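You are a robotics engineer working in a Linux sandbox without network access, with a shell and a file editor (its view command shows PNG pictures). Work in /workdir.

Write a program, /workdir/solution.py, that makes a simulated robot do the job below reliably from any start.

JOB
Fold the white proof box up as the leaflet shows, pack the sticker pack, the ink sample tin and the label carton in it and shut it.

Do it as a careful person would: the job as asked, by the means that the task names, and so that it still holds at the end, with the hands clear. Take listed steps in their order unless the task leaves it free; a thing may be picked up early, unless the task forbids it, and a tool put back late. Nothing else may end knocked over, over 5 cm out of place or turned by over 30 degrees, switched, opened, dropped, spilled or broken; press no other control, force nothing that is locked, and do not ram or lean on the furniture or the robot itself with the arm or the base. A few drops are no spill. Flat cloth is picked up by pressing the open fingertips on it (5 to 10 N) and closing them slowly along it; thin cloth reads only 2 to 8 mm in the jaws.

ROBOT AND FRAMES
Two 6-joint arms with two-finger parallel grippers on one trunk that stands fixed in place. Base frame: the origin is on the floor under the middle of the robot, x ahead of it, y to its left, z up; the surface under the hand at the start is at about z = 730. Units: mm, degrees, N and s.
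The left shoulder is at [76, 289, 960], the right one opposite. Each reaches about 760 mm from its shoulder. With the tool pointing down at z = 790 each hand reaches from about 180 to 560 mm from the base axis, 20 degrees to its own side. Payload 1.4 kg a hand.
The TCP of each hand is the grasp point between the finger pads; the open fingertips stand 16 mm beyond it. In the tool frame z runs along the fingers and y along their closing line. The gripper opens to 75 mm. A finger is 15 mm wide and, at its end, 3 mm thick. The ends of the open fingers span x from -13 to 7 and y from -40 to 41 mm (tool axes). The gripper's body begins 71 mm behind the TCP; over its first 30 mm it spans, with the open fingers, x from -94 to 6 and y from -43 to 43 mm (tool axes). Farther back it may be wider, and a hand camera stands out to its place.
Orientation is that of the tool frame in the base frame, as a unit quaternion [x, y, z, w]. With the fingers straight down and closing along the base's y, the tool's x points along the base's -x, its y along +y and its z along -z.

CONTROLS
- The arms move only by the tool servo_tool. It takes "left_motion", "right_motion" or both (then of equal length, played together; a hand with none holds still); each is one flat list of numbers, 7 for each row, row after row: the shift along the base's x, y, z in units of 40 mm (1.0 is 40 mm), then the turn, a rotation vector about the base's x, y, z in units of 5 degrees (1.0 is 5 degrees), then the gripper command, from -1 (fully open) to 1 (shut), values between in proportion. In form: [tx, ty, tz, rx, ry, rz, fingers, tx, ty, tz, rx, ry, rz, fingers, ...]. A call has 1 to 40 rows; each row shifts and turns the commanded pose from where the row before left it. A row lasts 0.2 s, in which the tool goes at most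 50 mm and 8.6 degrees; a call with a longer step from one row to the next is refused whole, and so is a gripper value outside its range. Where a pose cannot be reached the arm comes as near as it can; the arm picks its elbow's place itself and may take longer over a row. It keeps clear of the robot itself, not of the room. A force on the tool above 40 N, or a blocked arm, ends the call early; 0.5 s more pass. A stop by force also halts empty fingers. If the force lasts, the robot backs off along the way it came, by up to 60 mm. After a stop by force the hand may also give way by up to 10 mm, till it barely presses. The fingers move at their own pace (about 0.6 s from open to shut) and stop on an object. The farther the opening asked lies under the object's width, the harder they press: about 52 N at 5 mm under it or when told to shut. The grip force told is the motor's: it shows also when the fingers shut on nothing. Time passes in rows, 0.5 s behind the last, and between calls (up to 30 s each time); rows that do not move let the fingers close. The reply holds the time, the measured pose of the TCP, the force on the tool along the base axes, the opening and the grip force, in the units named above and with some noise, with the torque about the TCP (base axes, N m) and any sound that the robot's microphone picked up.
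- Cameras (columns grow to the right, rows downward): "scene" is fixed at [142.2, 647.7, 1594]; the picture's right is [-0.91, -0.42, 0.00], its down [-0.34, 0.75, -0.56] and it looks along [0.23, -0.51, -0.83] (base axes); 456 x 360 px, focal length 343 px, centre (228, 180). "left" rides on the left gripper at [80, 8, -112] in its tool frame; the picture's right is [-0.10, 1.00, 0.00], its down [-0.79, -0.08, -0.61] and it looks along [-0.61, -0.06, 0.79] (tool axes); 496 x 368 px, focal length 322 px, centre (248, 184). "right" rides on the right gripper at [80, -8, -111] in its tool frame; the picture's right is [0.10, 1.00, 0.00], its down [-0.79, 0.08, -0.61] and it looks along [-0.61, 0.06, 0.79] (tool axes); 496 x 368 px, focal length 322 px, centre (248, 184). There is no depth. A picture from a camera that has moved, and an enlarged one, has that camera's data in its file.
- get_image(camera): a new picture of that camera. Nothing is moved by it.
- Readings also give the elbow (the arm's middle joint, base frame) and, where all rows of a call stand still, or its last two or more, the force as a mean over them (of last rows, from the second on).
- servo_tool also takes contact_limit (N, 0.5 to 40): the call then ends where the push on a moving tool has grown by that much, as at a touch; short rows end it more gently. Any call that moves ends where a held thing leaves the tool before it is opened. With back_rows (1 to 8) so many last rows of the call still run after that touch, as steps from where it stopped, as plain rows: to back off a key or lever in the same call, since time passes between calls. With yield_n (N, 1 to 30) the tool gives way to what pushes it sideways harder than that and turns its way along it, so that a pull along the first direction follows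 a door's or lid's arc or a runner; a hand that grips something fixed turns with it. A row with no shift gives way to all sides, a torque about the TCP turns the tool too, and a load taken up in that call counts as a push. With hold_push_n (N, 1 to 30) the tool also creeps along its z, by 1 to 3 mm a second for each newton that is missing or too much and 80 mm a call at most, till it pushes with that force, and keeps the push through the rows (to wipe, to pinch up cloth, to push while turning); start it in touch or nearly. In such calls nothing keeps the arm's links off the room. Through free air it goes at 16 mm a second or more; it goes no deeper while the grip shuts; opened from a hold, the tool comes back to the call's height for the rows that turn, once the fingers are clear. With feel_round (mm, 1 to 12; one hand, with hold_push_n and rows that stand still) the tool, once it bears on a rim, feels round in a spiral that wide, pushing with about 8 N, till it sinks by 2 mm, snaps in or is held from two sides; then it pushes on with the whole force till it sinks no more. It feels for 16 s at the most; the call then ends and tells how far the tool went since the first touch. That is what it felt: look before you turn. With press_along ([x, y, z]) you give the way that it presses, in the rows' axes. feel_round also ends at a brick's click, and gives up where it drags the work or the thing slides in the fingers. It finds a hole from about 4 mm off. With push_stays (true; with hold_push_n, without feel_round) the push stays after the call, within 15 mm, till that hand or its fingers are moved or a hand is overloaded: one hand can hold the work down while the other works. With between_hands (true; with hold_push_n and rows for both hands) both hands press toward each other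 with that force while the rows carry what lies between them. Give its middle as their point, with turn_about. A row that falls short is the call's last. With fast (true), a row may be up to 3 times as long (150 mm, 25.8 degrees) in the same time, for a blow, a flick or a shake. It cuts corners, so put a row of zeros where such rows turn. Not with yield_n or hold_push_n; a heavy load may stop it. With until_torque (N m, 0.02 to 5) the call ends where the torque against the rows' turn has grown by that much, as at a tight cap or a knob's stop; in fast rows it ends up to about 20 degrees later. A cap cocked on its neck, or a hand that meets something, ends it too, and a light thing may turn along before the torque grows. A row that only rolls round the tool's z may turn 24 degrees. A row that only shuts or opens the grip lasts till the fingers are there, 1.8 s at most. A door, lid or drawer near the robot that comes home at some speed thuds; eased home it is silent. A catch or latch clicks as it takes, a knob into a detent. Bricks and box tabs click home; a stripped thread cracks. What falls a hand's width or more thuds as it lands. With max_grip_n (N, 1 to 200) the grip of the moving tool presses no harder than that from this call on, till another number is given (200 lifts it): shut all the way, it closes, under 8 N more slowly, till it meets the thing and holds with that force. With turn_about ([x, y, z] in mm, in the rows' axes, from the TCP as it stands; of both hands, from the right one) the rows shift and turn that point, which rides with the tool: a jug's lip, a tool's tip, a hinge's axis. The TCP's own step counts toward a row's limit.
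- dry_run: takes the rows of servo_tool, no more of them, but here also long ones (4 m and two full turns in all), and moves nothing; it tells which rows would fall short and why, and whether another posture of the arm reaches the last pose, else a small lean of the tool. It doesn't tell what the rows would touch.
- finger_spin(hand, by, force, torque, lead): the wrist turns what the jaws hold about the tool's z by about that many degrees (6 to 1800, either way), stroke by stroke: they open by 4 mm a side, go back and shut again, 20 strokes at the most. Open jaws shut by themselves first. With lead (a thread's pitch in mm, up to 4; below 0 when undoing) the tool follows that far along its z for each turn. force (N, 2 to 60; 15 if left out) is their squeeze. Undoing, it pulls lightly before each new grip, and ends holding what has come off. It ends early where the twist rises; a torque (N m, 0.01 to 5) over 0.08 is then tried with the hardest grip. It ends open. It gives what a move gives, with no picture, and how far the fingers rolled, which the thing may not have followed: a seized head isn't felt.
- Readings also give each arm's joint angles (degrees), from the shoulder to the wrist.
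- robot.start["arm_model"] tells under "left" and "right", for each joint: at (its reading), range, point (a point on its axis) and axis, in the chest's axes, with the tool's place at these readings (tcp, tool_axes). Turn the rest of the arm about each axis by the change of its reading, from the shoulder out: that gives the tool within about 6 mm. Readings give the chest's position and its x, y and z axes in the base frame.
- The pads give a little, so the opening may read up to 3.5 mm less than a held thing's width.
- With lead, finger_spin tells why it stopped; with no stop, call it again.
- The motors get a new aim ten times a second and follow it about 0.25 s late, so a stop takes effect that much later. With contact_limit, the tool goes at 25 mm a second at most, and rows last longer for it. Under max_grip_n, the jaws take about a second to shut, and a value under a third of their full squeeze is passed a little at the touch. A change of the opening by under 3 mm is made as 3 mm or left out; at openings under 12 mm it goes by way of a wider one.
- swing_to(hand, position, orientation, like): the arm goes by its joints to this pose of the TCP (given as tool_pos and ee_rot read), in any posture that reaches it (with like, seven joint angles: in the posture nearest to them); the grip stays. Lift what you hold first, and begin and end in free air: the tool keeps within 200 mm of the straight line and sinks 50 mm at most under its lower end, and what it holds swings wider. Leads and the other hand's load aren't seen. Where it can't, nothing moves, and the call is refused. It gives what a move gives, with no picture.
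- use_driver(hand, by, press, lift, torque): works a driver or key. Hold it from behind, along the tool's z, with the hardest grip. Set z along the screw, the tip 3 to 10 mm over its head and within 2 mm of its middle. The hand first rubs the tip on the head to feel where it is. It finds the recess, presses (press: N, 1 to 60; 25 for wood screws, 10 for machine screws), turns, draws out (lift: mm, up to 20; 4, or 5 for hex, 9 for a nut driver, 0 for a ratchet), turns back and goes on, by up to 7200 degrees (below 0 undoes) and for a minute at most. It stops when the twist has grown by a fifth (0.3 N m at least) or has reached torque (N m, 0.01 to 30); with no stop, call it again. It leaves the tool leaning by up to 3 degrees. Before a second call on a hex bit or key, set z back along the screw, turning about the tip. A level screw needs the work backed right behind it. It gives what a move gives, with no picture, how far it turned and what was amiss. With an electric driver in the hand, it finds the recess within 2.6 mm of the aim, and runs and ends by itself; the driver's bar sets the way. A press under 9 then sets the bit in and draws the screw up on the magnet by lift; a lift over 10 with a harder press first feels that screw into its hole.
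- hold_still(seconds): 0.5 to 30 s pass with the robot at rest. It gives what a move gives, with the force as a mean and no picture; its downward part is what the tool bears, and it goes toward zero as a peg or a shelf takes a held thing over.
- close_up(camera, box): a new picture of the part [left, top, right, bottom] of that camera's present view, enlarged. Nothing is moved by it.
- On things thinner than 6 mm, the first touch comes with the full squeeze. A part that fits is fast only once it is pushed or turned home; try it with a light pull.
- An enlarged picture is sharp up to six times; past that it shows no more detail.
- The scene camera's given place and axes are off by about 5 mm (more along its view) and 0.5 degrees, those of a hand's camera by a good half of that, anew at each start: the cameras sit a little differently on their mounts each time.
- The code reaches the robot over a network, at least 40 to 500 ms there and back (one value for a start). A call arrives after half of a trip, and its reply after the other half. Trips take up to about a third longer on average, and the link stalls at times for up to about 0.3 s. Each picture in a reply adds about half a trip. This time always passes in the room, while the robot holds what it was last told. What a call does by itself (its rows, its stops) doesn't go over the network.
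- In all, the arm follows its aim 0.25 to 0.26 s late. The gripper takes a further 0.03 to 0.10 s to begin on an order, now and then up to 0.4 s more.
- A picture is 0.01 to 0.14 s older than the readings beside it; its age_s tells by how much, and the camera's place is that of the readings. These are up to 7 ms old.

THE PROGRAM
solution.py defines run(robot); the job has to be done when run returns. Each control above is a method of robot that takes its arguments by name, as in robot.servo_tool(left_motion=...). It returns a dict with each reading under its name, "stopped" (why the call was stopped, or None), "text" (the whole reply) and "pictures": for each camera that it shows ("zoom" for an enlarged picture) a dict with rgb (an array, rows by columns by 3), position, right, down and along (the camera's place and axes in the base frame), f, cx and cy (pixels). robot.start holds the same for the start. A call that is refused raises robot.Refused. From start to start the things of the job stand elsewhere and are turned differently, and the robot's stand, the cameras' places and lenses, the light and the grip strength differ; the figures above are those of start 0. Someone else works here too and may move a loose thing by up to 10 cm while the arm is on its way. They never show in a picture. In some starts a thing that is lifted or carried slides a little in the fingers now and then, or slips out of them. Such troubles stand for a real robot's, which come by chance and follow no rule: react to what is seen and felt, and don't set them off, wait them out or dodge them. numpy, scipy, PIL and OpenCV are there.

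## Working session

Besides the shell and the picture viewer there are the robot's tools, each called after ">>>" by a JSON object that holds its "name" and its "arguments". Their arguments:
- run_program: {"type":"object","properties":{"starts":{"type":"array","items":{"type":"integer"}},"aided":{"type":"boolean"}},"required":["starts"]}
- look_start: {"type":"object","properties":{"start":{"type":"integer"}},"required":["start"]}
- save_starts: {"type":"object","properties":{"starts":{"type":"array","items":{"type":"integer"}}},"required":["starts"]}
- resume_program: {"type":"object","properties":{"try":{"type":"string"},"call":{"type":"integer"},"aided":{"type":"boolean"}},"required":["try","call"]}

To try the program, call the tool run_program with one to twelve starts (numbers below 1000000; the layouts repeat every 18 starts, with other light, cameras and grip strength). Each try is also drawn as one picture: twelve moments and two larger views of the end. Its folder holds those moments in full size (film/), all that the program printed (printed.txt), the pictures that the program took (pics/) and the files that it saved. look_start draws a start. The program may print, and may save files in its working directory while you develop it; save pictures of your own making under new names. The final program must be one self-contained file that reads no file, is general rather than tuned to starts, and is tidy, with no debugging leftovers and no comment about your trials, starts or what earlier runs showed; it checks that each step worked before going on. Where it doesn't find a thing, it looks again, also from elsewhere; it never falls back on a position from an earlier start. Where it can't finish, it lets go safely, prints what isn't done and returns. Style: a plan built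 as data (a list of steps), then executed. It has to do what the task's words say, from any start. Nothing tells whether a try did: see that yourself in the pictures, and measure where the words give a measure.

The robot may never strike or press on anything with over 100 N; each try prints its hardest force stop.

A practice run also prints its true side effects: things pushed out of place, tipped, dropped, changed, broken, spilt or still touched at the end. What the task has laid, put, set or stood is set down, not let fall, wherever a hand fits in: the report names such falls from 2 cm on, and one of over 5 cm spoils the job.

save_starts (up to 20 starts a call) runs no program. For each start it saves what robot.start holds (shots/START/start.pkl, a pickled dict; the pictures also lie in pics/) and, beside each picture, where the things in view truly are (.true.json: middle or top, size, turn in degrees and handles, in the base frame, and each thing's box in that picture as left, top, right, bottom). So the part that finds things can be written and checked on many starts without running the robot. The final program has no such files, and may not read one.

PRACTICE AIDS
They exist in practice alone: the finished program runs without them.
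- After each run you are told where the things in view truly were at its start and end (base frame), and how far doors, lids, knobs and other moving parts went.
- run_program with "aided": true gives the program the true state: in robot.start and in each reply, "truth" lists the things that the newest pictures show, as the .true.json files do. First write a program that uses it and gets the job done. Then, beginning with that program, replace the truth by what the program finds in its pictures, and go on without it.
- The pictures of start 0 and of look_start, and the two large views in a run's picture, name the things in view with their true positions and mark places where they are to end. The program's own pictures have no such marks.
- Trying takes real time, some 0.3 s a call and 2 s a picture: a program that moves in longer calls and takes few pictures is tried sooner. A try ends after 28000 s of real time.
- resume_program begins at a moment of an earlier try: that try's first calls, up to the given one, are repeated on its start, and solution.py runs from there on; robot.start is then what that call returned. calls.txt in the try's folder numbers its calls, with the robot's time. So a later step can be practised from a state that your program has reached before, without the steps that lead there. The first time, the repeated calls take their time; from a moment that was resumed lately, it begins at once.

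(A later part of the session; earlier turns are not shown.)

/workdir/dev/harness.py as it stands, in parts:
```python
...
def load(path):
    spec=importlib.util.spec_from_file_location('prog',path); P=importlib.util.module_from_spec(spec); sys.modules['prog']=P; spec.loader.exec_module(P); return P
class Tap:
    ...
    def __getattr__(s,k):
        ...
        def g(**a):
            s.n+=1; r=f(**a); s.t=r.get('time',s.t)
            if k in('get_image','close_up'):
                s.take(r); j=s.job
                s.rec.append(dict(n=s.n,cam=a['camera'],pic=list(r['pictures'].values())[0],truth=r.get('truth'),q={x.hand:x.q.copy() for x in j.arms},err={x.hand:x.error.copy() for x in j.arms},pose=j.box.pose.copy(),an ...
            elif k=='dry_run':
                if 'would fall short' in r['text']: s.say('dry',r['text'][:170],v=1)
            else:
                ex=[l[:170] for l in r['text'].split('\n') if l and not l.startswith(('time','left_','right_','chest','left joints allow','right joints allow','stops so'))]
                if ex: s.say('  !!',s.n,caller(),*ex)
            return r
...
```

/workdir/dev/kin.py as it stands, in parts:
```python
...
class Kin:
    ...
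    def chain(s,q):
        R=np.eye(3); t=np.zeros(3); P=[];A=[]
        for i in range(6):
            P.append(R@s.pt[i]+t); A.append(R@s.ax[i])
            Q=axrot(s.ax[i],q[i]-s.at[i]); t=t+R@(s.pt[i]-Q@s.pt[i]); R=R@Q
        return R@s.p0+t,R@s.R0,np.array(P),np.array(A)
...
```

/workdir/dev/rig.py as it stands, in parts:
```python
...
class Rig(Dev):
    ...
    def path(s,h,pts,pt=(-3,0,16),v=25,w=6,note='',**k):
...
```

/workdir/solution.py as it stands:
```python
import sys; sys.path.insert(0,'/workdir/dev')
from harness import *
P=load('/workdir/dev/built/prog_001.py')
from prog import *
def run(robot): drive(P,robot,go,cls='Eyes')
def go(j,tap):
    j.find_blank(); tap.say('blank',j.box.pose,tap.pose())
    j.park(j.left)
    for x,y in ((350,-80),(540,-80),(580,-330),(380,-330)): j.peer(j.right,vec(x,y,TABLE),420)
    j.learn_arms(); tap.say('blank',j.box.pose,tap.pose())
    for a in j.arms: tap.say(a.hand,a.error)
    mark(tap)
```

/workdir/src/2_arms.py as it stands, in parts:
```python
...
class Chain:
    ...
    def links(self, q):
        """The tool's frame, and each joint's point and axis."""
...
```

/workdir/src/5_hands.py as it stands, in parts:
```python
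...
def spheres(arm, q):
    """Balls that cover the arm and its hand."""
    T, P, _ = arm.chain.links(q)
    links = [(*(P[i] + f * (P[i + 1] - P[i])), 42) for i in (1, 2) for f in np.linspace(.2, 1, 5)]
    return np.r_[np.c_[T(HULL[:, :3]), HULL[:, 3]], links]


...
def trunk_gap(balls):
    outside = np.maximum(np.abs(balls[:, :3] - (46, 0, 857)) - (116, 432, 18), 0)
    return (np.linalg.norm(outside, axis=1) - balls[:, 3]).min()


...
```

>>> {"name": "run_program", "arguments": {"starts": [0,1,2,3,4,5,6,7,8], "aided": true}}

```text
start 0: the program ran to its end; ended at 152 s after 99 calls; force stops 0; side effects: none; picture: runs/074_start0/film.png
truly, at the start (base frame, mm): white proof box middle [344.0, 166.0, 731.0], turned 32.0 degrees; sticker pack middle [461.0, -77.0, 749.0], turned -172.0 degrees; white proof box inside top [343.0, 167.0, 733.0], turned 32.0 degrees; ink sample tin middle [464.0, -165.0, 753.0], turned -175.0 degrees; label carton middle [480.0, -254.0, 752.0], turned -179.0 degrees; white proof box left front ear middle [305.0, 9.0, 731.0], turned to -0.0 degrees (shut 90.0, open 0.0); white proof box left side middle [245.0, 104.0, 731.0], turned to 0.0 degrees (shut 90.0, open 0.0); white proof box front wall middle [403.0, 71.0, 731.0], turned to -0.0 degrees (shut 90.0, open 0.0); proofs board middle [469.0, -170.0, 737.0], turned -175.0 degrees; white proof box wall top middle [418.0, 47.0, 731.0], turned to -0.0 degrees (shut 90.0, open 0.0); white proof box inner wall middle [433.0, 23.0, 731.0], turned to -0.0 degrees (shut 90.0, open 0.0); white proof box left back ear middle [186.0, 198.0, 731.0], turned to 0.0 degrees (shut 90.0, open 0.0); white proof box back wall middle [285.0, 260.0, 731.0],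 turned to -0.0 degrees (shut 90.0, open 0.0); white proof box right front ear middle [502.0, 132.0, 731.0], turned to -0.0 degrees (shut 90.0, open 0.0); white proof box right side middle [443.0, 228.0, 731.0], turned to -0.0 degrees (shut 90.0, open 0.0); white proof box right back ear middle [384.0, 322.0, 731.0], turned to 0.0 degrees (shut 90.0, open 0.0)
truly, at the end (base frame, mm): white proof box middle [344.0, 166.0, 731.0], turned 32.0 degrees; sticker pack middle [461.0, -77.0, 749.0], turned -172.0 degrees; white proof box inside top [343.0, 167.0, 733.0], turned 32.0 degrees; ink sample tin middle [464.0, -165.0, 753.0], turned -175.0 degrees; label carton middle [480.0, -254.0, 752.0], turned -179.0 degrees; white proof box back wall middle [285.0, 260.0, 731.0], turned to -0.0 degrees (shut 90.0, open 0.0); white proof box left back ear middle [186.0, 198.0, 731.0], turned to 0.0 degrees (shut 90.0, open 0.0); white proof box lid middle [228.0, 351.0, 731.0], turned to 0.0 degrees (shut 90.0, open 0.0); white proof box left lid wing middle [136.0, 297.0, 731.0], turned to 0.0 degrees (shut 90.0, open 0.0); white proof box left side middle [245.0, 104.0, 731.0], turned to 0.0 degrees (shut 90.0, open 0.0); white proof box right back ear middle [384.0, 322.0, 731.0], turned to 0.0 degrees (shut 90.0, open 0.0); white proof box right lid wing middle [317.0, 410.0, 731.0], turned to 0.0 degrees (shut 90.0, open 0.0); white proof box lid flap middle [174.0, 437.0, 731.0], turned to 0.0 degrees (shut 90.0, open 0.0); white proof box right side middle [443.0, 228.0, 731.0], turned to -0.0 degrees (shut 90.0, open 0.0); white proof box front wall middle [403.0, 71.0, 731.0], turned to -0.0 degrees (shut 90.0, open 0.0); white proof box left front ear middle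 [305.0, 9.0, 731.0], turned to -0.0 degrees (shut 90.0, open 0.0)
truly, parts that move: white proof box left front ear turns from 90 (shut) to 0 (open) degrees: -0 at the start, -0 to -0 on the way, -0 at the end; white proof box left side turns from 90 (shut) to 0 (open) degrees: 0 at the start, 0 to 0 on the way, 0 at the end; white proof box front wall turns from 90 (shut) to 0 (open) degrees: -0 at the start, -0 to -0 on the way, -0 at the end; white proof box wall top turns from 90 (shut) to 0 (open) degrees: -0 at the start, -0 to -0 on the way, -0 at the end; white proof box inner wall turns from 90 (shut) to 0 (open) degrees: -0 at the start, -0 to -0 on the way, -0 at the end; white proof box left back ear turns from 90 (shut) to 0 (open) degrees: 0 at the start, 0 to 0 on the way, 0 at the end; white proof box back wall turns from 90 (shut) to 0 (open) degrees: -0 at the start, -0 to -0 on the way, -0 at the end; white proof box right front ear turns from 90 (shut) to 0 (open) degrees: -0 at the start, -0 to -0 on the way, -0 at the end

start 1: the program ran to its end; ended at 148 s after 115 calls; force stops 0; side effects: none; picture: runs/074_start1/film.png
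truly, at the start (base frame, mm): white proof box middle [367.0, 178.0, 731.0], turned -17.0 degrees; sticker pack middle [481.0, -272.0, 749.0], turned 86.0 degrees; white proof box inside top [368.0, 180.0, 733.0], turned -17.0 degrees; ink sample tin middle [394.0, -257.0, 753.0], turned 83.0 degrees; label carton middle [304.0, -255.0, 752.0], turned 79.0 degrees; white proof box front wall middle [335.0, 71.0, 731.0], turned to -0.0 degrees (shut 90.0, open 0.0); white proof box wall top middle [327.0, 44.0, 731.0], turned to -0.0 degrees (shut 90.0, open 0.0); proofs board middle [389.0, -261.0, 737.0], turned 83.0 degrees; white proof box inner wall middle [319.0, 17.0, 731.0], turned to -0.0 degrees (shut 90.0, open 0.0); white proof box left front ear middle [223.0, 104.0, 731.0], turned to -0.0 degrees (shut 90.0, open 0.0); white proof box left side middle [255.0, 211.0, 731.0], turned to 0.0 degrees (shut 90.0, open 0.0); white proof box right front ear middle [446.0, 37.0, 731.0], turned to -0.0 degrees (shut 90.0, open 0.0); white proof box right side middle [479.0, 145.0, 731.0], turned to 0.0 degrees (shut 90.0, open 0.0); white proof box back wall middle [399.0, 285.0, 731.0], turned to -0.0 degrees (shut 90.0, open 0.0); white proof box left back ear middle [287.0, 318.0, 731.0], turned to 0.0 degrees (shut 90.0, open 0.0); white proof box right back ear middle [511.0, 251.0, 731.0], turned to 0.0 degrees (shut 90.0, open 0.0)
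truly, at the end (base frame, mm): white proof box middle [367.0, 178.0, 731.0], turned -17.0 degrees; sticker pack middle [481.0, -272.0, 749.0], turned 86.0 degrees; white proof box inside top [368.0, 180.0, 733.0], turned -17.0 degrees; ink sample tin middle [394.0, -257.0, 753.0], turned 83.0 degrees; label carton middle [304.0, -255.0, 752.0], turned 79.0 degrees; white proof box left back ear middle [287.0, 318.0, 731.0], turned to 0.0 degrees (shut 90.0, open 0.0); white proof box left lid wing middle [329.0, 421.0, 731.0], turned to 0.0 degrees (shut 90.0, open 0.0); white proof box left side middle [255.0, 211.0, 731.0], turned to 0.0 degrees (shut 90.0, open 0.0); white proof box back wall middle [399.0, 285.0, 731.0], turned to -0.0 degrees (shut 90.0, open 0.0); proofs board middle [389.0, -261.0, 737.0], turned 83.0 degrees; white proof box lid middle [430.0, 387.0, 731.0], turned to 0.0 degrees (shut 90.0, open 0.0); white proof box left front ear middle [223.0, 104.0, 731.0], turned to -0.0 degrees (shut 90.0, open 0.0); white proof box lid flap middle [459.0, 485.0, 731.0], turned to 0.0 degrees (shut 90.0, open 0.0); white proof box right back ear middle [511.0, 251.0, 731.0], turned to 0.0 degrees (shut 90.0, open 0.0); white proof box right lid wing middle [532.0, 360.0, 731.0], turned to 0.0 degrees (shut 90.0, open 0.0); white proof box front wall middle [335.0, 71.0, 731.0], turned to -0.0 degrees (shut 90.0, open 0.0)
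truly, parts that move: white proof box front wall turns from 90 (shut) to 0 (open) degrees: -0 at the start, -0 to -0 on the way, -0 at the end; white proof box wall top turns from 90 (shut) to 0 (open) degrees: -0 at the start, -0 to -0 on the way, -0 at the end; white proof box inner wall turns from 90 (shut) to 0 (open) degrees: -0 at the start, -0 to -0 on the way, -0 at the end; white proof box left front ear turns from 90 (shut) to 0 (open) degrees: -0 at the start, -0 to -0 on the way, -0 at the end; white proof box left side turns from 90 (shut) to 0 (open) degrees: 0 at the start, 0 to 0 on the way, 0 at the end; white proof box right front ear turns from 90 (shut) to 0 (open) degrees: -0 at the start, -0 to -0 on the way, -0 at the end; white proof box right side turns from 90 (shut) to 0 (open) degrees: 0 at the start, 0 to 0 on the way, 0 at the end; white proof box back wall turns from 90 (shut) to 0 (open) degrees: -0 at the start, -0 to -0 on the way, -0 at the end

start 2: the program ran to its end; ended at 146 s after 114 calls; force stops 0; side effects: none; picture: runs/074_start2/film.png
truly, at the start (base frame, mm): white proof box middle [322.0, 91.0, 731.0], turned -19.0 degrees; sticker pack middle [495.0, -217.0, 749.0], turned 105.0 degrees; white proof box inside top [323.0, 93.0, 733.0], turned -19.0 degrees; ink sample tin middle [408.0, -229.0, 753.0], turned 102.0 degrees; label carton middle [322.0, -256.0, 752.0], turned 98.0 degrees; white proof box back wall middle [360.0, 197.0, 731.0], turned to -0.0 degrees (shut 90.0, open 0.0); white proof box right side middle [432.0, 52.0, 731.0], turned to 0.0 degrees (shut 90.0, open 0.0); white proof box front wall middle [285.0, -14.0, 731.0], turned to -0.0 degrees (shut 90.0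, open 0.0); white proof box left side middle [212.0, 130.0, 731.0], turned to 0.0 degrees (shut 90.0, open 0.0); white proof box wall top middle [276.0, -41.0, 731.0], turned to -0.0 degrees (shut 90.0, open 0.0); white proof box right back ear middle [469.0, 157.0, 731.0], turned to 0.0 degrees (shut 90.0, open 0.0); white proof box left back ear middle [250.0, 235.0, 731.0], turned to 0.0 degrees (shut 90.0, open 0.0); white proof box right front ear middle [395.0, -54.0, 731.0], turned to -0.0 degrees (shut 90.0, open 0.0); proofs board middle [404.0, -235.0, 737.0], turned 102.0 degrees; white proof box left front ear middle [175.0, 24.0, 731.0], turned to -0.0 degrees (shut 90.0, open 0.0); white proof box inner wall middle [266.0, -67.0, 731.0], turned to -0.0 degrees (shut 90.0, open 0.0)
truly, at the end (base frame, mm): white proof box middle [322.0, 91.0, 731.0], turned -19.0 degrees; sticker pack middle [495.0, -217.0, 749.0], turned 105.0 degrees; white proof box inside top [323.0, 93.0, 733.0], turned -19.0 degrees; ink sample tin middle [408.0, -229.0, 753.0], turned 102.0 degrees; label carton middle [322.0, -256.0, 752.0], turned 98.0 degrees; white proof box front wall middle [285.0, -14.0, 731.0], turned to -0.0 degrees (shut 90.0, open 0.0); white proof box wall top middle [276.0, -41.0, 731.0], turned to -0.0 degrees (shut 90.0, open 0.0); white proof box inner wall middle [266.0, -67.0, 731.0], turned to -0.0 degrees (shut 90.0, open 0.0); white proof box right front ear middle [395.0, -54.0, 731.0], turned to -0.0 degrees (shut 90.0, open 0.0); white proof box left front ear middle [175.0, 24.0, 731.0], turned to -0.0 degrees (shut 90.0, open 0.0); white proof box right side middle [432.0, 52.0, 731.0], turned to 0.0 degrees (shut 90.0, open 0.0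); white proof box left side middle [212.0, 130.0, 731.0], turned to 0.0 degrees (shut 90.0, open 0.0); white proof box back wall middle [360.0, 197.0, 731.0], turned to -0.0 degrees (shut 90.0, open 0.0); white proof box right back ear middle [469.0, 157.0, 731.0], turned to 0.0 degrees (shut 90.0, open 0.0); white proof box left back ear middle [250.0, 235.0, 731.0], turned to 0.0 degrees (shut 90.0, open 0.0); proofs board middle [404.0, -235.0, 737.0], turned 102.0 degrees
truly, parts that move: white proof box back wall turns from 90 (shut) to 0 (open) degrees: -0 at the start, -0 to -0 on the way, -0 at the end; white proof box right side turns from 90 (shut) to 0 (open) degrees: 0 at the start, 0 to 0 on the way, 0 at the end; white proof box front wall turns from 90 (shut) to 0 (open) degrees: -0 at the start, -0 to -0 on the way, -0 at the end; white proof box left side turns from 90 (shut) to 0 (open) degrees: 0 at the start, 0 to 0 on the way, 0 at the end; white proof box wall top turns from 90 (shut) to 0 (open) degrees: -0 at the start, -0 to -0 on the way, -0 at the end; white proof box right back ear turns from 90 (shut) to 0 (open) degrees: 0 at the start, 0 to 0 on the way, 0 at the end; white proof box left back ear turns from 90 (shut) to 0 (open) degrees: 0 at the start, 0 to 0 on the way, 0 at the end; white proof box right front ear turns from 90 (shut) to 0 (open) degrees: -0 at the start, -0 to -0 on the way, -0 at the end

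start 3: the program ran to its end; ended at 195 s after 114 calls; force stops 0; side effects: none; picture: runs/074_start3/film.png
truly, at the start (base frame, mm): white proof box middle [504.0, 132.0, 731.0], turned -34.0 degrees; sticker pack middle [485.0, -334.0, 749.0], turned -37.0 degrees; white proof box inside top [505.0, 133.0, 733.0], turned -34.0 degrees; ink sample tin middle [546.0, -270.0, 753.0], turned -40.0 degrees; label carton middle [597.0, -196.0, 752.0], turned -44.0 degrees; white proof box left front ear middle [345.0, 103.0, 731.0], turned to -0.0 degrees (shut 90.0, open 0.0); white proof box wall top middle [426.0, 15.0, 731.0], turned to -0.0 degrees (shut 90.0, open 0.0); white proof box front wall middle [442.0, 38.0, 731.0], turned to -0.0 degrees (shut 90.0, open 0.0); white proof box inner wall middle [411.0, -8.0, 731.0], turned to 0.0 degrees (shut 90.0, open 0.0); white proof box left side middle [407.0, 196.0, 731.0], turned to 0.0 degrees (shut 90.0, open 0.0); white proof box left back ear middle [469.0, 289.0, 731.0], turned to 0.0 degrees (shut 90.0, open 0.0); white proof box right front ear middle [539.0, -27.0, 731.0], turned to -0.0 degrees (shut 90.0, open 0.0); proofs board middle [545.0, -263.0, 737.0], turned -40.0 degrees; white proof box back wall middle [566.0, 225.0, 731.0], turned to -0.0 degrees (shut 90.0, open 0.0); white proof box right side middle [601.0, 67.0, 731.0], turned to 0.0 degrees (shut 90.0, open 0.0); white proof box right back ear middle [663.0, 160.0, 731.0], turned to 0.0 degrees (shut 90.0, open 0.0)
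truly, at the end (base frame, mm): white proof box middle [504.0, 132.0, 731.0], turned -34.0 degrees; sticker pack middle [485.0, -334.0, 749.0], turned -37.0 degrees; white proof box inside top [505.0, 133.0, 733.0], turned -34.0 degrees; ink sample tin middle [546.0, -270.0, 753.0], turned -40.0 degrees; label carton middle [597.0, -196.0, 752.0], turned -44.0 degrees; white proof box left side middle [407.0, 196.0, 731.0], turned to 0.0 degrees (shut 90.0, open 0.0); white proof box left front ear middle [345.0, 103.0, 731.0], turned to -0.0 degrees (shut 90.0, open 0.0); white proof box front wall middle [442.0, 38.0, 731.0], turned to -0.0 degrees (shut 90.0, open 0.0); white proof box left back ear middle [469.0, 289.0, 731.0], turned to 0.0 degrees (shut 90.0, open 0.0); white proof box wall top middle [426.0, 15.0, 731.0], turned to -0.0 degrees (shut 90.0, open 0.0); white proof box back wall middle [566.0, 225.0, 731.0], turned to -0.0 degrees (shut 90.0, open 0.0); white proof box inner wall middle [411.0, -8.0, 731.0], turned to 0.0 degrees (shut 90.0, open 0.0); white proof box right side middle [601.0, 67.0, 731.0], turned to 0.0 degrees (shut 90.0, open 0.0); white proof box right front ear middle [539.0, -27.0, 731.0], turned to -0.0 degrees (shut 90.0, open 0.0); white proof box right back ear middle [663.0, 160.0, 731.0], turned to 0.0 degrees (shut 90.0, open 0.0); white proof box lid middle [625.0, 313.0, 731.0], turned to 0.0 degrees (shut 90.0, open 0.0)
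truly, parts that move: white proof box left front ear turns from 90 (shut) to 0 (open) degrees: -0 at the start, -0 to -0 on the way, -0 at the end; white proof box wall top turns from 90 (shut) to 0 (open) degrees: -0 at the start, -0 to -0 on the way, -0 at the end; white proof box front wall turns from 90 (shut) to 0 (open) degrees: -0 at the start, -0 to -0 on the way, -0 at the end; white proof box inner wall turns from 90 (shut) to 0 (open) degrees: 0 at the start, 0 to 0 on the way, 0 at the end; white proof box left side turns from 90 (shut) to 0 (open) degrees: 0 at the start, 0 to 0 on the way, 0 at the end; white proof box left back ear turns from 90 (shut) to 0 (open) degrees: 0 at the start, 0 to 0 on the way, 0 at the end; white proof box right front ear turns from 90 (shut) to 0 (open) degrees: -0 at the start, -0 to -0 on the way, -0 at the end; white proof box back wall turns from 90 (shut) to 0 (open) degrees: -0 at the start, -0 to -0 on the way, -0 at the end

start 4: the program ran to its end; ended at 144 s after 114 calls; force stops 0; side effects: none; picture: runs/074_start4/film.png
truly, at the start (base frame, mm): white proof box middle [451.0, 147.0, 731.0], turned -10.0 degrees; sticker pack middle [724.0, -247.0, 749.0], turned 71.0 degrees; white proof box inside top [451.0, 149.0, 733.0], turned -10.0 degrees; ink sample tin middle [645.0, -210.0, 753.0], turned 68.0 degrees; label carton middle [558.0, -185.0, 752.0], turned 64.0 degrees; white proof box left front ear middle [317.0, 56.0, 731.0], turned to -0.0 degrees (shut 90.0, open 0.0); white proof box left side middle [336.0, 167.0, 731.0], turned to 0.0 degrees (shut 90.0, open 0.0); white proof box front wall middle [432.0, 37.0, 731.0], turned to -0.0 degrees (shut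 90.0, open 0.0); white proof box wall top middle [427.0, 9.0, 731.0], turned to -0.0 degrees (shut 90.0, open 0.0); white proof box inner wall middle [422.0, -19.0, 731.0], turned to -0.0 degrees (shut 90.0, open 0.0); white proof box left back ear middle [355.0, 277.0, 731.0], turned to 0.0 degrees (shut 90.0, open 0.0); white proof box back wall middle [470.0, 257.0, 731.0], turned to -0.0 degrees (shut 90.0, open 0.0); white proof box right front ear middle [546.0, 16.0, 731.0], turned to -0.0 degrees (shut 90.0, open 0.0); white proof box right side middle [566.0, 127.0, 731.0], turned to 0.0 degrees (shut 90.0, open 0.0); white proof box left lid wing middle [384.0, 384.0, 731.0], turned to 0.0 degrees (shut 90.0, open 0.0); white proof box lid middle [489.0, 362.0, 731.0], turned to 0.0 degrees (shut 90.0, open 0.0)
truly, at the end (base frame, mm): white proof box middle [451.0, 147.0, 731.0], turned -10.0 degrees; sticker pack middle [724.0, -247.0, 749.0], turned 71.0 degrees; white proof box inside top [451.0, 149.0, 733.0], turned -10.0 degrees; ink sample tin middle [645.0, -210.0, 753.0], turned 68.0 degrees; label carton middle [558.0, -185.0, 752.0], turned 64.0 degrees; white proof box left front ear middle [317.0, 56.0, 731.0], turned to -0.0 degrees (shut 90.0, open 0.0); white proof box front wall middle [432.0, 37.0, 731.0], turned to -0.0 degrees (shut 90.0, open 0.0); white proof box wall top middle [427.0, 9.0, 731.0], turned to -0.0 degrees (shut 90.0, open 0.0); white proof box inner wall middle [422.0, -19.0, 731.0], turned to -0.0 degrees (shut 90.0, open 0.0); white proof box left side middle [336.0, 167.0, 731.0], turned to 0.0 degrees (shut 90.0, open 0.0); white proof box right front ear middle [546.0, 16.0, 731.0], turned to -0.0 degrees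 (shut 90.0, open 0.0); white proof box right side middle [566.0, 127.0, 731.0], turned to 0.0 degrees (shut 90.0, open 0.0); white proof box left back ear middle [355.0, 277.0, 731.0], turned to 0.0 degrees (shut 90.0, open 0.0); white proof box back wall middle [470.0, 257.0, 731.0], turned to -0.0 degrees (shut 90.0, open 0.0); white proof box lid middle [489.0, 362.0, 731.0], turned to 0.0 degrees (shut 90.0, open 0.0); white proof box left lid wing middle [384.0, 384.0, 731.0], turned to 0.0 degrees (shut 90.0, open 0.0)
truly, parts that move: white proof box left front ear turns from 90 (shut) to 0 (open) degrees: -0 at the start, -0 to -0 on the way, -0 at the end; white proof box left side turns from 90 (shut) to 0 (open) degrees: 0 at the start, 0 to 0 on the way, 0 at the end; white proof box front wall turns from 90 (shut) to 0 (open) degrees: -0 at the start, -0 to -0 on the way, -0 at the end; white proof box wall top turns from 90 (shut) to 0 (open) degrees: -0 at the start, -0 to -0 on the way, -0 at the end; white proof box inner wall turns from 90 (shut) to 0 (open) degrees: -0 at the start, -0 to -0 on the way, -0 at the end; white proof box left back ear turns from 90 (shut) to 0 (open) degrees: 0 at the start, 0 to 0 on the way, 0 at the end; white proof box back wall turns from 90 (shut) to 0 (open) degrees: -0 at the start, -0 to -0 on the way, -0 at the end; white proof box right front ear turns from 90 (shut) to 0 (open) degrees: -0 at the start, -0 to -0 on the way, -0 at the end

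start 5: the program ran to its end; ended at 151 s after 114 calls; force stops 0; side effects: none; picture: runs/074_start5/film.png
truly, at the start (base frame, mm): white proof box middle [410.0, 108.0, 731.0], turned -23.0 degrees; sticker pack middle [542.0, -231.0, 749.0], turned 101.0 degrees; white proof box inside top [411.0, 110.0, 733.0], turned -23.0 degrees; ink sample tin middle [454.0, -239.0, 753.0], turned 98.0 degrees; label carton middle [366.0, -262.0, 752.0], turned 94.0 degrees; white proof box left front ear middle [259.0, 51.0, 731.0], turned to -0.0 degrees (shut 90.0, open 0.0); white proof box front wall middle [366.0, 6.0, 731.0], turned to -0.0 degrees (shut 90.0, open 0.0); white proof box wall top middle [355.0, -21.0, 731.0], turned to -0.0 degrees (shut 90.0, open 0.0); white proof box inner wall middle [344.0, -46.0, 731.0], turned to -0.0 degrees (shut 90.0, open 0.0); white proof box left side middle [303.0, 154.0, 731.0], turned to 0.0 degrees (shut 90.0, open 0.0); proofs board middle [450.0, -245.0, 737.0], turned 98.0 degrees; white proof box right front ear middle [473.0, -41.0, 731.0], turned to -0.0 degrees (shut 90.0, open 0.0); white proof box left back ear middle [347.0, 256.0, 731.0], turned to 0.0 degrees (shut 90.0, open 0.0); white proof box right side middle [517.0, 62.0, 731.0], turned to 0.0 degrees (shut 90.0, open 0.0); white proof box back wall middle [454.0, 211.0, 731.0], turned to -0.0 degrees (shut 90.0, open 0.0); white proof box right back ear middle [561.0, 164.0, 731.0], turned to 0.0 degrees (shut 90.0, open 0.0)
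truly, at the end (base frame, mm): white proof box middle [410.0, 108.0, 731.0], turned -23.0 degrees; sticker pack middle [542.0, -231.0, 749.0], turned 101.0 degrees; white proof box inside top [411.0, 110.0, 733.0], turned -23.0 degrees; ink sample tin middle [454.0, -239.0, 753.0], turned 98.0 degrees; label carton middle [366.0, -262.0, 752.0], turned 94.0 degrees; white proof box left side middle [303.0, 154.0, 731.0], turned to 0.0 degrees (shut 90.0, open 0.0); white proof box left front ear middle [259.0, 51.0, 731.0], turned to -0.0 degrees (shut 90.0, open 0.0); white proof box left back ear middle [347.0, 256.0, 731.0], turned to 0.0 degrees (shut 90.0, open 0.0); white proof box front wall middle [366.0, 6.0, 731.0], turned to -0.0 degrees (shut 90.0, open 0.0); white proof box wall top middle [355.0, -21.0, 731.0], turned to -0.0 degrees (shut 90.0, open 0.0); white proof box back wall middle [454.0, 211.0, 731.0], turned to -0.0 degrees (shut 90.0, open 0.0); white proof box inner wall middle [344.0, -46.0, 731.0], turned to -0.0 degrees (shut 90.0, open 0.0); white proof box right side middle [517.0, 62.0, 731.0], turned to 0.0 degrees (shut 90.0, open 0.0); white proof box right front ear middle [473.0, -41.0, 731.0], turned to -0.0 degrees (shut 90.0, open 0.0); white proof box left lid wing middle [400.0, 354.0, 731.0], turned to 0.0 degrees (shut 90.0, open 0.0); white proof box right back ear middle [561.0, 164.0, 731.0], turned to 0.0 degrees (shut 90.0, open 0.0)
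truly, parts that move: white proof box left front ear turns from 90 (shut) to 0 (open) degrees: -0 at the start, -0 to -0 on the way, -0 at the end; white proof box front wall turns from 90 (shut) to 0 (open) degrees: -0 at the start, -0 to -0 on the way, -0 at the end; white proof box wall top turns from 90 (shut) to 0 (open) degrees: -0 at the start, -0 to -0 on the way, -0 at the end; white proof box inner wall turns from 90 (shut) to 0 (open) degrees: -0 at the start, -0 to -0 on the way, -0 at the end; white proof box left side turns from 90 (shut) to 0 (open) degrees: 0 at the start, 0 to 0 on the way, 0 at the end; white proof box right front ear turns from 90 (shut) to 0 (open) degrees: -0 at the start, -0 to -0 on the way, -0 at the end; white proof box left back ear turns from 90 (shut) to 0 (open) degrees: 0 at the start, 0 to 0 on the way, 0 at the end; white proof box right side turns from 90 (shut) to 0 (open) degrees: 0 at the start, 0 to 0 on the way, 0 at the end

start 6: the program ran to its end; ended at 105 s after 87 calls; force stops 0; side effects: none; picture: runs/074_start6/film.png
truly, at the start (base frame, mm): white proof box middle [366.0, 137.0, 731.0], turned 0.0 degrees; sticker pack middle [417.0, -124.0, 749.0], turned -167.0 degrees; white proof box inside top [366.0, 138.0, 733.0], turned 0.0 degrees; ink sample tin middle [428.0, -211.0, 753.0], turned -170.0 degrees; label carton middle [453.0, -298.0, 752.0], turned -174.0 degrees; white proof box left front ear middle [250.0, 24.0, 731.0], turned to -0.0 degrees (shut 90.0, open 0.0); white proof box left side middle [250.0, 137.0, 731.0], turned to 0.0 degrees (shut 90.0, open 0.0); white proof box front wall middle [366.0, 25.0, 731.0], turned to -0.0 degrees (shut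 90.0, open 0.0); white proof box wall top middle [366.0, -3.0, 731.0], turned to -0.0 degrees (shut 90.0, open 0.0); white proof box inner wall middle [366.0, -31.0, 731.0], turned to -0.0 degrees (shut 90.0, open 0.0); white proof box left back ear middle [250.0, 248.0, 731.0], turned to 0.0 degrees (shut 90.0, open 0.0); white proof box back wall middle [367.0, 249.0, 731.0], turned to -0.0 degrees (shut 90.0, open 0.0); white proof box right front ear middle [483.0, 24.0, 731.0], turned to -0.0 degrees (shut 90.0, open 0.0); white proof box right side middle [483.0, 137.0, 731.0], turned to 0.0 degrees (shut 90.0, open 0.0); white proof box right back ear middle [483.0, 248.0, 731.0], turned to 0.0 degrees (shut 90.0, open 0.0); white proof box left lid wing middle [260.0, 358.0, 731.0], turned to 0.0 degrees (shut 90.0, open 0.0)
truly, at the end (base frame, mm): white proof box middle [366.0, 137.0, 731.0], turned 0.0 degrees; sticker pack middle [417.0, -124.0, 749.0], turned -167.0 degrees; white proof box inside top [366.0, 138.0, 733.0], turned 0.0 degrees; ink sample tin middle [428.0, -211.0, 753.0], turned -170.0 degrees; label carton middle [453.0, -298.0, 752.0], turned -174.0 degrees; white proof box left back ear middle [250.0, 248.0, 731.0], turned to 0.0 degrees (shut 90.0, open 0.0); white proof box left side middle [250.0, 137.0, 731.0], turned to 0.0 degrees (shut 90.0, open 0.0); white proof box left lid wing middle [260.0, 358.0, 731.0], turned to 0.0 degrees (shut 90.0, open 0.0); white proof box back wall middle [367.0, 249.0, 731.0], turned to -0.0 degrees (shut 90.0, open 0.0); white proof box lid middle [367.0, 355.0, 731.0], turned to 0.0 degrees (shut 90.0, open 0.0); white proof box left front ear middle [250.0, 24.0, 731.0], turned to -0.0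 degrees (shut 90.0, open 0.0); white proof box right back ear middle [483.0, 248.0, 731.0], turned to 0.0 degrees (shut 90.0, open 0.0); white proof box lid flap middle [367.0, 457.0, 731.0], turned to 0.0 degrees (shut 90.0, open 0.0); white proof box front wall middle [366.0, 25.0, 731.0], turned to -0.0 degrees (shut 90.0, open 0.0); white proof box right lid wing middle [473.0, 358.0, 731.0], turned to 0.0 degrees (shut 90.0, open 0.0); white proof box right side middle [483.0, 137.0, 731.0], turned to 0.0 degrees (shut 90.0, open 0.0)
truly, parts that move: white proof box left front ear turns from 90 (shut) to 0 (open) degrees: -0 at the start, -0 to -0 on the way, -0 at the end; white proof box left side turns from 90 (shut) to 0 (open) degrees: 0 at the start, 0 to 0 on the way, 0 at the end; white proof box front wall turns from 90 (shut) to 0 (open) degrees: -0 at the start, -0 to -0 on the way, -0 at the end; white proof box wall top turns from 90 (shut) to 0 (open) degrees: -0 at the start, -0 to -0 on the way, -0 at the end; white proof box inner wall turns from 90 (shut) to 0 (open) degrees: -0 at the start, -0 to -0 on the way, -0 at the end; white proof box left back ear turns from 90 (shut) to 0 (open) degrees: 0 at the start, 0 to 0 on the way, 0 at the end; white proof box back wall turns from 90 (shut) to 0 (open) degrees: -0 at the start, -0 to -0 on the way, -0 at the end; white proof box right front ear turns from 90 (shut) to 0 (open) degrees: -0 at the start, -0 to -0 on the way, -0 at the end

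start 7: the program ran to its end; ended at 177 s after 114 calls; force stops 0; side effects: none; picture: runs/074_start7/film.png
truly, at the start (base frame, mm): white proof box middle [381.0, 82.0, 731.0], turned -11.0 degrees; sticker pack middle [390.0, -270.0, 749.0], turned 167.0 degrees; white proof box inside top [381.0, 84.0, 733.0], turned -11.0 degrees; ink sample tin middle [361.0, -353.0, 753.0], turned 164.0 degrees; label carton middle [344.0, -442.0, 752.0], turned 160.0 degrees; white proof box left front ear middle [245.0, -6.0, 731.0], turned to -0.0 degrees (shut 90.0, open 0.0); proofs board middle [364.0, -359.0, 737.0], turned 164.0 degrees; white proof box left side middle [266.0, 105.0, 731.0], turned to 0.0 degrees (shut 90.0, open 0.0); white proof box front wall middle [359.0, -28.0, 731.0], turned to -0.0 degrees (shut 90.0, open 0.0); white proof box wall top middle [354.0, -55.0, 731.0], turned to -0.0 degrees (shut 90.0, open 0.0); white proof box inner wall middle [348.0, -83.0, 731.0], turned to -0.0 degrees (shut 90.0, open 0.0); white proof box left back ear middle [288.0, 214.0, 731.0], turned to 0.0 degrees (shut 90.0, open 0.0); white proof box right front ear middle [474.0, -51.0, 731.0], turned to -0.0 degrees (shut 90.0, open 0.0); white proof box back wall middle [402.0, 192.0, 731.0], turned to -0.0 degrees (shut 90.0, open 0.0); white proof box right side middle [495.0, 60.0, 731.0], turned to 0.0 degrees (shut 90.0, open 0.0); white proof box right back ear middle [517.0, 169.0, 731.0], turned to 0.0 degrees (shut 90.0, open 0.0)
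truly, at the end (base frame, mm): white proof box middle [381.0, 82.0, 731.0], turned -11.0 degrees; sticker pack middle [390.0, -270.0, 749.0], turned 167.0 degrees; white proof box inside top [381.0, 84.0, 733.0], turned -11.0 degrees; ink sample tin middle [361.0, -353.0, 753.0], turned 164.0 degrees; label carton middle [344.0, -442.0, 752.0], turned 160.0 degrees; white proof box back wall middle [402.0, 192.0, 731.0], turned to -0.0 degrees (shut 90.0, open 0.0); proofs board middle [364.0, -359.0, 737.0], turned 164.0 degrees; white proof box left back ear middle [288.0, 214.0, 731.0], turned to 0.0 degrees (shut 90.0, open 0.0); white proof box lid middle [423.0, 296.0, 731.0], turned to 0.0 degrees (shut 90.0, open 0.0); white proof box right back ear middle [517.0, 169.0, 731.0], turned to 0.0 degrees (shut 90.0, open 0.0); white proof box left side middle [266.0, 105.0, 731.0], turned to 0.0 degrees (shut 90.0, open 0.0); white proof box right side middle [495.0, 60.0, 731.0], turned to 0.0 degrees (shut 90.0, open 0.0); white proof box left lid wing middle [319.0, 320.0, 731.0], turned to 0.0 degrees (shut 90.0, open 0.0); white proof box right lid wing middle [528.0, 279.0, 731.0], turned to 0.0 degrees (shut 90.0, open 0.0); white proof box front wall middle [359.0, -28.0, 731.0], turned to -0.0 degrees (shut 90.0, open 0.0); white proof box lid flap middle [442.0, 396.0, 731.0], turned to 0.0 degrees (shut 90.0, open 0.0)
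truly, parts that move: white proof box left front ear turns from 90 (shut) to 0 (open) degrees: -0 at the start, -0 to -0 on the way, -0 at the end; white proof box left side turns from 90 (shut) to 0 (open) degrees: 0 at the start, 0 to 0 on the way, 0 at the end; white proof box front wall turns from 90 (shut) to 0 (open) degrees: -0 at the start, -0 to -0 on the way, -0 at the end; white proof box wall top turns from 90 (shut) to 0 (open) degrees: -0 at the start, -0 to -0 on the way, -0 at the end; white proof box inner wall turns from 90 (shut) to 0 (open) degrees: -0 at the start, -0 to -0 on the way, -0 at the end; white proof box left back ear turns from 90 (shut) to 0 (open) degrees: 0 at the start, 0 to 0 on the way, 0 at the end; white proof box right front ear turns from 90 (shut) to 0 (open) degrees: -0 at the start, -0 to -0 on the way, -0 at the end; white proof box back wall turns from 90 (shut) to 0 (open) degrees: -0 at the start, -0 to -0 on the way, -0 at the end

start 8: the program ran to its end; ended at 124 s after 90 calls; force stops 0; side effects: none; picture: runs/074_start8/film.png
truly, at the start (base frame, mm): white proof box middle [425.0, 293.0, 731.0], turned 5.0 degrees; sticker pack middle [408.0, -102.0, 749.0], turned 131.0 degrees; white proof box inside top [425.0, 295.0, 733.0], turned 5.0 degrees; ink sample tin middle [336.0, -153.0, 753.0], turned 128.0 degrees; label carton middle [271.0, -215.0, 752.0], turned 124.0 degrees; proofs board middle [335.0, -160.0, 737.0], turned 128.0 degrees; white proof box left side middle [309.0, 283.0, 731.0], turned to 0.0 degrees (shut 90.0, open 0.0); white proof box left front ear middle [319.0, 171.0, 731.0], turned to -0.0 degrees (shut 90.0, open 0.0); white proof box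 front wall middle [435.0, 181.0, 731.0], turned to -0.0 degrees (shut 90.0, open 0.0); white proof box wall top middle [437.0, 153.0, 731.0], turned to -0.0 degrees (shut 90.0, open 0.0); white proof box inner wall middle [440.0, 125.0, 731.0], turned to -0.0 degrees (shut 90.0, open 0.0); white proof box left back ear middle [300.0, 394.0, 731.0], turned to 0.0 degrees (shut 90.0, open 0.0); white proof box back wall middle [416.0, 404.0, 731.0], turned to -0.0 degrees (shut 90.0, open 0.0); white proof box right side middle [542.0, 303.0, 731.0], turned to 0.0 degrees (shut 90.0, open 0.0); white proof box right front ear middle [551.0, 191.0, 731.0], turned to -0.0 degrees (shut 90.0, open 0.0); white proof box left lid wing middle [300.0, 504.0, 731.0], turned to 0.0 degrees (shut 90.0, open 0.0)
truly, at the end (base frame, mm): white proof box middle [425.0, 293.0, 731.0], turned 5.0 degrees; sticker pack middle [408.0, -102.0, 749.0], turned 131.0 degrees; white proof box inside top [425.0, 295.0, 733.0], turned 5.0 degrees; ink sample tin middle [336.0, -153.0, 753.0], turned 128.0 degrees; label carton middle [271.0, -215.0, 752.0], turned 124.0 degrees; white proof box left back ear middle [300.0, 394.0, 731.0], turned to 0.0 degrees (shut 90.0, open 0.0); white proof box left side middle [309.0, 283.0, 731.0], turned to 0.0 degrees (shut 90.0, open 0.0); white proof box back wall middle [416.0, 404.0, 731.0], turned to -0.0 degrees (shut 90.0, open 0.0); white proof box left lid wing middle [300.0, 504.0, 731.0], turned to 0.0 degrees (shut 90.0, open 0.0); white proof box lid middle [407.0, 510.0, 731.0], turned to 0.0 degrees (shut 90.0, open 0.0); white proof box left front ear middle [319.0, 171.0, 731.0], turned to -0.0 degrees (shut 90.0, open 0.0); white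 proof box front wall middle [435.0, 181.0, 731.0], turned to -0.0 degrees (shut 90.0, open 0.0); white proof box right back ear middle [532.0, 414.0, 731.0], turned to 0.0 degrees (shut 90.0, open 0.0); white proof box right side middle [542.0, 303.0, 731.0], turned to 0.0 degrees (shut 90.0, open 0.0); white proof box wall top middle [437.0, 153.0, 731.0], turned to -0.0 degrees (shut 90.0, open 0.0); white proof box right lid wing middle [512.0, 523.0, 731.0], turned to 0.0 degrees (shut 90.0, open 0.0)
truly, parts that move: white proof box left side turns from 90 (shut) to 0 (open) degrees: 0 at the start, 0 to 0 on the way, 0 at the end; white proof box left front ear turns from 90 (shut) to 0 (open) degrees: -0 at the start, -0 to -0 on the way, -0 at the end; white proof box front wall turns from 90 (shut) to 0 (open) degrees: -0 at the start, -0 to -0 on the way, -0 at the end; white proof box wall top turns from 90 (shut) to 0 (open) degrees: -0 at the start, -0 to -0 on the way, -0 at the end; white proof box inner wall turns from 90 (shut) to 0 (open) degrees: -0 at the start, -0 to -0 on the way, -0 at the end; white proof box left back ear turns from 90 (shut) to 0 (open) degrees: 0 at the start, 0 to 0 on the way, 0 at the end; white proof box back wall turns from 90 (shut) to 0 (open) degrees: -0 at the start, -0 to -0 on the way, -0 at the end; white proof box right side turns from 90 (shut) to 0 (open) degrees: 0 at the start, 0 to 0 on the way, 0 at the end
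```

```bash
cd /workdir; for r in runs/074*; do echo "$r $(date -r $r/solution.py +%T) $(date -r $r/rec.pkl +%T)"; grep -v '^    ' $r/log.txt | cut -c1-150 | grep -v -e '^==' -e '^end'; done
```

```text
runs/074_start0 07:13:32 07:15:50
blank [340. 170.  32.] [343.9 165.8  32. ]
blank [351.8 163.1  32.1] [343.9 165.9  32. ]
left [-0.6 -0.4  0.8 -2.  -1.  -0.7  2.  -3.2 -2.  -2.7 -0.3  3.6 -0.   0.3  0.2]
right [-0.5 -0.1  0.6 -2.1  0.5 -0.6 -2.   3.2 -3.8 -3.5 -1.1 -1.6 -0.  -0.1 -0.1]
runs/074_start1 07:13:46 07:16:08
blank [390. 160. -20.] [367.  178.1 -16.6]
blank [355.4 172.9 -17.1] [367.  178.1 -16.7]
left [-0.5 -0.5  0.9  4.6 -1.7  2.6 10.9 -1.4 -8.9 -3.3 -2.7 -0.1 -0.4  0.   0.1]
right [ -0.4  -0.5   1.    0.3   1.4  -1.3 -10.9   1.4  -3.    0.7   1.4   0.7   0.1   0.1   0. ]
runs/074_start2 07:13:46 07:16:08
blank [330.  60. -16.] [322.4  91.2 -19.5]
blank [311.   91.5 -19.3] [322.4  91.2 -19.5]
left [-0.5 -0.4  0.8  4.4  1.2 -1.9  6.7 -4.7 -9.9 -1.6 -2.9 -2.3 -0.5  0.3  0.3]
right [-0.4 -0.6  0.7  0.8  0.3 -1.8 -6.7  4.7 -7.6  1.7  2.3 -4.6 -0.4  0.2  0. ]
runs/074_start3 07:13:46 07:16:33
blank [490. 130. -36.] [504.2 131.8 -33.7]
  !! 1 travel<park head pan, tilt: [0.1, 57.8]
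  !! 3 travel<view head pan, tilt: [0.1, 57.8]
  !! 4 wait<view head pan, tilt: [0.1, 57.8]
  !! 7 travel<view head pan, tilt: [0.1, 57.8]
  !! 8 wait<view head pan, tilt: [0.1, 57.8]
  !! 11 travel<view head pan, tilt: [0.1, 57.8]
  !! 12 wait<view head pan, tilt: [0.1, 57.8]
  !! 15 travel<view head pan, tilt: [0.1, 57.8]
  !! 16 wait<view head pan, tilt: [0.1, 57.8]
  !! 19 travel<view head pan, tilt: [0.1, 57.8]
  !! 20 wait<view head pan, tilt: [0.1, 57.8]
  !! 23 travel<view head pan, tilt: [0.1, 57.8]
  !! 24 wait<view head pan, tilt: [0.1, 57.8]
  !! 27 travel<view head pan, tilt: [0.1, 57.8]
  !! 28 wait<view head pan, tilt: [0.1, 57.8]
  !! 31 travel<view head pan, tilt: [0.1, 57.8]
  !! 32 wait<view head pan, tilt: [0.1, 57.8]
  !! 35 travel<view head pan, tilt: [0.1, 57.8]
  !! 36 wait<view head pan, tilt: [0.1, 57.8]
  !! 39 travel<view head pan, tilt: [0.1, 57.8]
  !! 40 wait<view head pan, tilt: [0.1, 57.8]
  !! 43 travel<view head pan, tilt: [0.1, 57.8]
  !! 44 wait<view head pan, tilt: [0.1, 57.8]
  !! 47 travel<view head pan, tilt: [0.1, 57.8]
  !! 48 wait<view head pan, tilt: [0.1, 57.8]
  !! 51 travel<view head pan, tilt: [0.1, 57.8]
  !! 52 wait<view head pan, tilt: [0.1, 57.8]
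  !! 55 travel<view head pan, tilt: [0.1, 57.8]
  !! 56 wait<view head pan, tilt: [0.1, 57.8]
  !! 59 travel<view head pan, tilt: [0.1, 57.8]
  !! 60 wait<view head pan, tilt: [0.1, 57.8]
  !! 63 travel<view head pan, tilt: [0.1, 57.8]
  !! 64 wait<view head pan, tilt: [0.1, 57.8]
  !! 66 travel<park head pan, tilt: [0.1, 57.8]
  !! 68 travel<view head pan, tilt: [0.1, 57.8]
  !! 69 wait<view head pan, tilt: [0.1, 57.8]
  !! 72 travel<view head pan, tilt: [0.1, 57.8]
  !! 73 wait<view head pan, tilt: [0.1, 57.8]
  !! 76 travel<view head pan, tilt: [0.1, 57.8]
  !! 77 wait<view head pan, tilt: [0.1, 57.8]
  !! 80 travel<view head pan, tilt: [0.1, 57.8]
  !! 81 wait<view head pan, tilt: [0.1, 57.8]
  !! 84 travel<view head pan, tilt: [0.1, 57.8]
  !! 85 wait<view head pan, tilt: [0.1, 57.8]
  !! 88 travel<view head pan, tilt: [0.1, 57.8]
  !! 89 wait<view head pan, tilt: [0.1, 57.8]
  !! 92 travel<view head pan, tilt: [0.1, 57.8]
  !! 93 wait<view head pan, tilt: [0.1, 57.8]
  !! 96 travel<view head pan, tilt: [0.1, 57.8]
  !! 97 wait<view head pan, tilt: [0.1, 57.8]
  !! 100 travel<view head pan, tilt: [0.1, 57.8]
  !! 101 wait<view head pan, tilt: [0.1, 57.8]
  !! 104 travel<view head pan, tilt: [0.1, 57.8]
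  !! 105 wait<view head pan, tilt: [0.1, 57.8]
  !! 108 travel<view head pan, tilt: [0.1, 57.8]
  !! 109 wait<view head pan, tilt: [0.1, 57.8]
  !! 112 travel<view head pan, tilt: [0.1, 57.8]
  !! 113 wait<view head pan, tilt: [0.1, 57.8]
blank [511.9 133.3 -33.5] [504.2 131.8 -33.7]
left [-0.4 -0.4  0.5 -2.1  0.5  0.   1.5 -1.5 -2.5 -1.7 -0.7  0.5 -0.1 -0.   0. ]
right [-0.4 -0.3 -0.3 -2.  -0.8 -2.  -1.5  1.5 -6.  -1.5  2.2  3.1 -0.4  0.  -0. ]
runs/074_start4 07:13:56 07:16:09
blank [470. 110.  -8.] [451.  147.1  -9.9]
blank [447.4 151.6  -9.4] [451.  147.   -9.9]
left [-0.7 -0.7  1.6  2.9  0.   1.1 14.1  1.7 -3.5  4.7  1.  -2.7 -0.3  0.1  0.1]
right [ -0.5  -0.6  -1.   -2.4  -3.8  -0.5 -14.1  -1.7  -9.9  -1.5  -1.8   3.    0.   -0.3  -0.2]
runs/074_start5 07:13:32 07:15:54
blank [410. 130. -24.] [410.2 108.2 -23.2]
blank [414.8 104.7 -23.8] [410.2 108.2 -23.2]
left [-0.9 -0.2  0.9 -3.2 -1.7 -2.4 -4.5 -5.  -2.3 -1.3 -3.6 -1.  -0.1  0.3  0.3]
right [-1.  -0.6  0.2  1.4  0.3 -3.4  4.5  5.  -7.7  2.  -2.6 -1.4 -0.1 -0.2 -0.1]
runs/074_start6 07:13:32 07:15:15
blank [380. 130.  -4.] [366.4 137.   -0.1]
  !! 84 travel<view left hand out of reach, approached as far as the arm can: row 2 (row 2: the arm would meet the robot's body; short by 6.0 mm and 3
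  !! 87 travel<view left hand out of reach, approached as far as the arm can: row 2 (row 2: the arm would meet the robot's body; short by 9.0 mm and 7
(j,tap)
  File "solution.py", line 10, in go
  File "/workdir/dev/built/prog_001.py", line 835, in learn_arms
  File "/workdir/dev/built/prog_001.py", line 788, in view
  File "/workdir/dev/built/prog_001.py", line 728, in travel
prog.Trouble: the left hand is held up on its way

runs/074_start7 07:13:32 07:16:08
blank [370.  70.  -8.] [380.8  82.3 -11.1]
blank [368.   82.9 -10.9] [380.7  82.3 -11.2]
left [-0.1 -0.6  1.   1.5  1.9 -0.9 -3.9 -5.1 -6.5 -3.8 -1.4  3.3 -0.2 -0.1 -0. ]
right [-0.2 -0.8  0.9  3.6  0.3 -2.1  3.9  5.1 -7.8 -3.9 -0.6  2.8  0.1 -0.2 -0.2]
runs/074_start8 07:13:45 07:15:47
blank [430. 290.   4.] [425.4 292.9   4.9]
blank [420.2 291.4   5.1] [425.4 292.9   4.9]
left [-0.2 -0.8  0.9 -0.7  0.2  1.8 -4.9 -1.2 -4.3  0.7 -0.2 -2.6 -0.2 -0.1 -0. ]
right [-0.3 -0.1  0.2  1.4 -0.7 -0.3  4.9  1.2 -5.1 -3.5  2.1  1.4 -0.   0.  -0. ]
```

```bash
cd /workdir; sed -i "s/'stops so'))/'stops so','head pan'))/" dev/harness.py; tail -n 22 runs/074_start6/log.txt | head -14 | cut -c1-200; cat > /tmp/t3.py <<'E'
import sys; sys.path.insert(0,'/workdir/dev')
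from lib import *
d='/workdir/runs/074_start6/'; st=pickle.load(open(d+'start.pkl','rb')); rec=pickle.load(open(d+'rec.pkl','rb'))
a=Arm(st,'left')
for x in rec[-3:]:
    q=x['q']['left']; T=a.chain.links(q)[0]; print(q,T.p,trunk_gap(spheres(a,q)),T(CORNERS)[:,0].min()); print(spheres(a,q)[:6,:3])
for s in range(9):
    d=f'/workdir/runs/074_start{s}/'; rec=pickle.load(open(d+'rec.pkl','rb')); print(s,len(rec),[x['cam'][0] for x in rec].count('l'),end='; ')
E
python3 /tmp/t3.py
```

```text
    80 travel<view l [-112.5  106.4  147.4] miss [2.2 1.  2.8] w 0.0 F [ 1. -0.  1.]
  !! 84 travel<view left hand out of reach, approached as far as the arm can: row 2 (row 2: the arm would meet the robot's body; short by 6.0 mm and 3.0 degrees)
    84 travel<view l [-114.7  102.8  151.8] miss [0. 0. 0.] w 0.0 F [ 1.  1. -0.]
    85 travel<view l [-111.6  107.3  150.4] miss [ 3.   4.4 -1.4] w 0.0 F [-2. -2. -0.]
  !! 87 travel<view left hand out of reach, approached as far as the arm can: row 2 (row 2: the arm would meet the robot's body; short by 9.0 mm and 7.0 degrees)
    87 travel<view l [-113.9  102.9  153.2] miss [0. 0. 0.] w 0.0 F [-0. -1. -2.]
(j,tap)
         ~~^^^^^^^
  File "solution.py", line 10, in go
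    j.learn_arms(); tap.say('blank',j.box.pose,tap.pose())
    ~~~~~~~~~~~~^^
  File "/workdir/dev/built/prog_001.py", line 835, in learn_arms
    pictures.append(self.view(arm, T))
                    ~~~~~~~~~^^^^^^^^
[  1.3  30.7 118.3  35.   49.   64. ] [357.8 154.4 836.1] 88.4066268413477 299.0090595200532
[[382.  242.7 876.6]
 [385.  272.2 910.5]
 [387.7 298.4 940.6]
 [332.5 174.1 969.9]
 [352.9 206.3 937.5]
 [368.8 193.9 853.8]]
[ -8.8   4.9 102.2  79.9  74.9  78.2] [328.1 255.7 987.8] 95.6140383803596 290.5178431217461
[[ 336.1  322.7 1061.8]
 [ 339.5  335.1 1104.9]
 [ 342.6  346.1 1143.3]
 [ 334.6  209.7 1117.4]
 [ 335.8  257.2 1101.5]
 [ 331.7  285.9 1020.6]]
[ -3.2 -14.  140.4  44.7  67.9  -1.4] [244.  248.7 886.6] 66.97557207745467 115.75204418839729
[[ 272.6  283.2  976.2]
 [ 265.2  299.8 1017.4]
 [ 258.6  314.5 1054. ]
 [ 146.7  287.3  976. ]
 [ 196.3  288.2  982.3]
 [ 257.1  264.1  926.5]]
0 23 7; 1 28 12; 2 28 12; 3 28 12; 4 28 12; 5 28 12; 6 20 4; 7 28 12; 8 22 12; 
```

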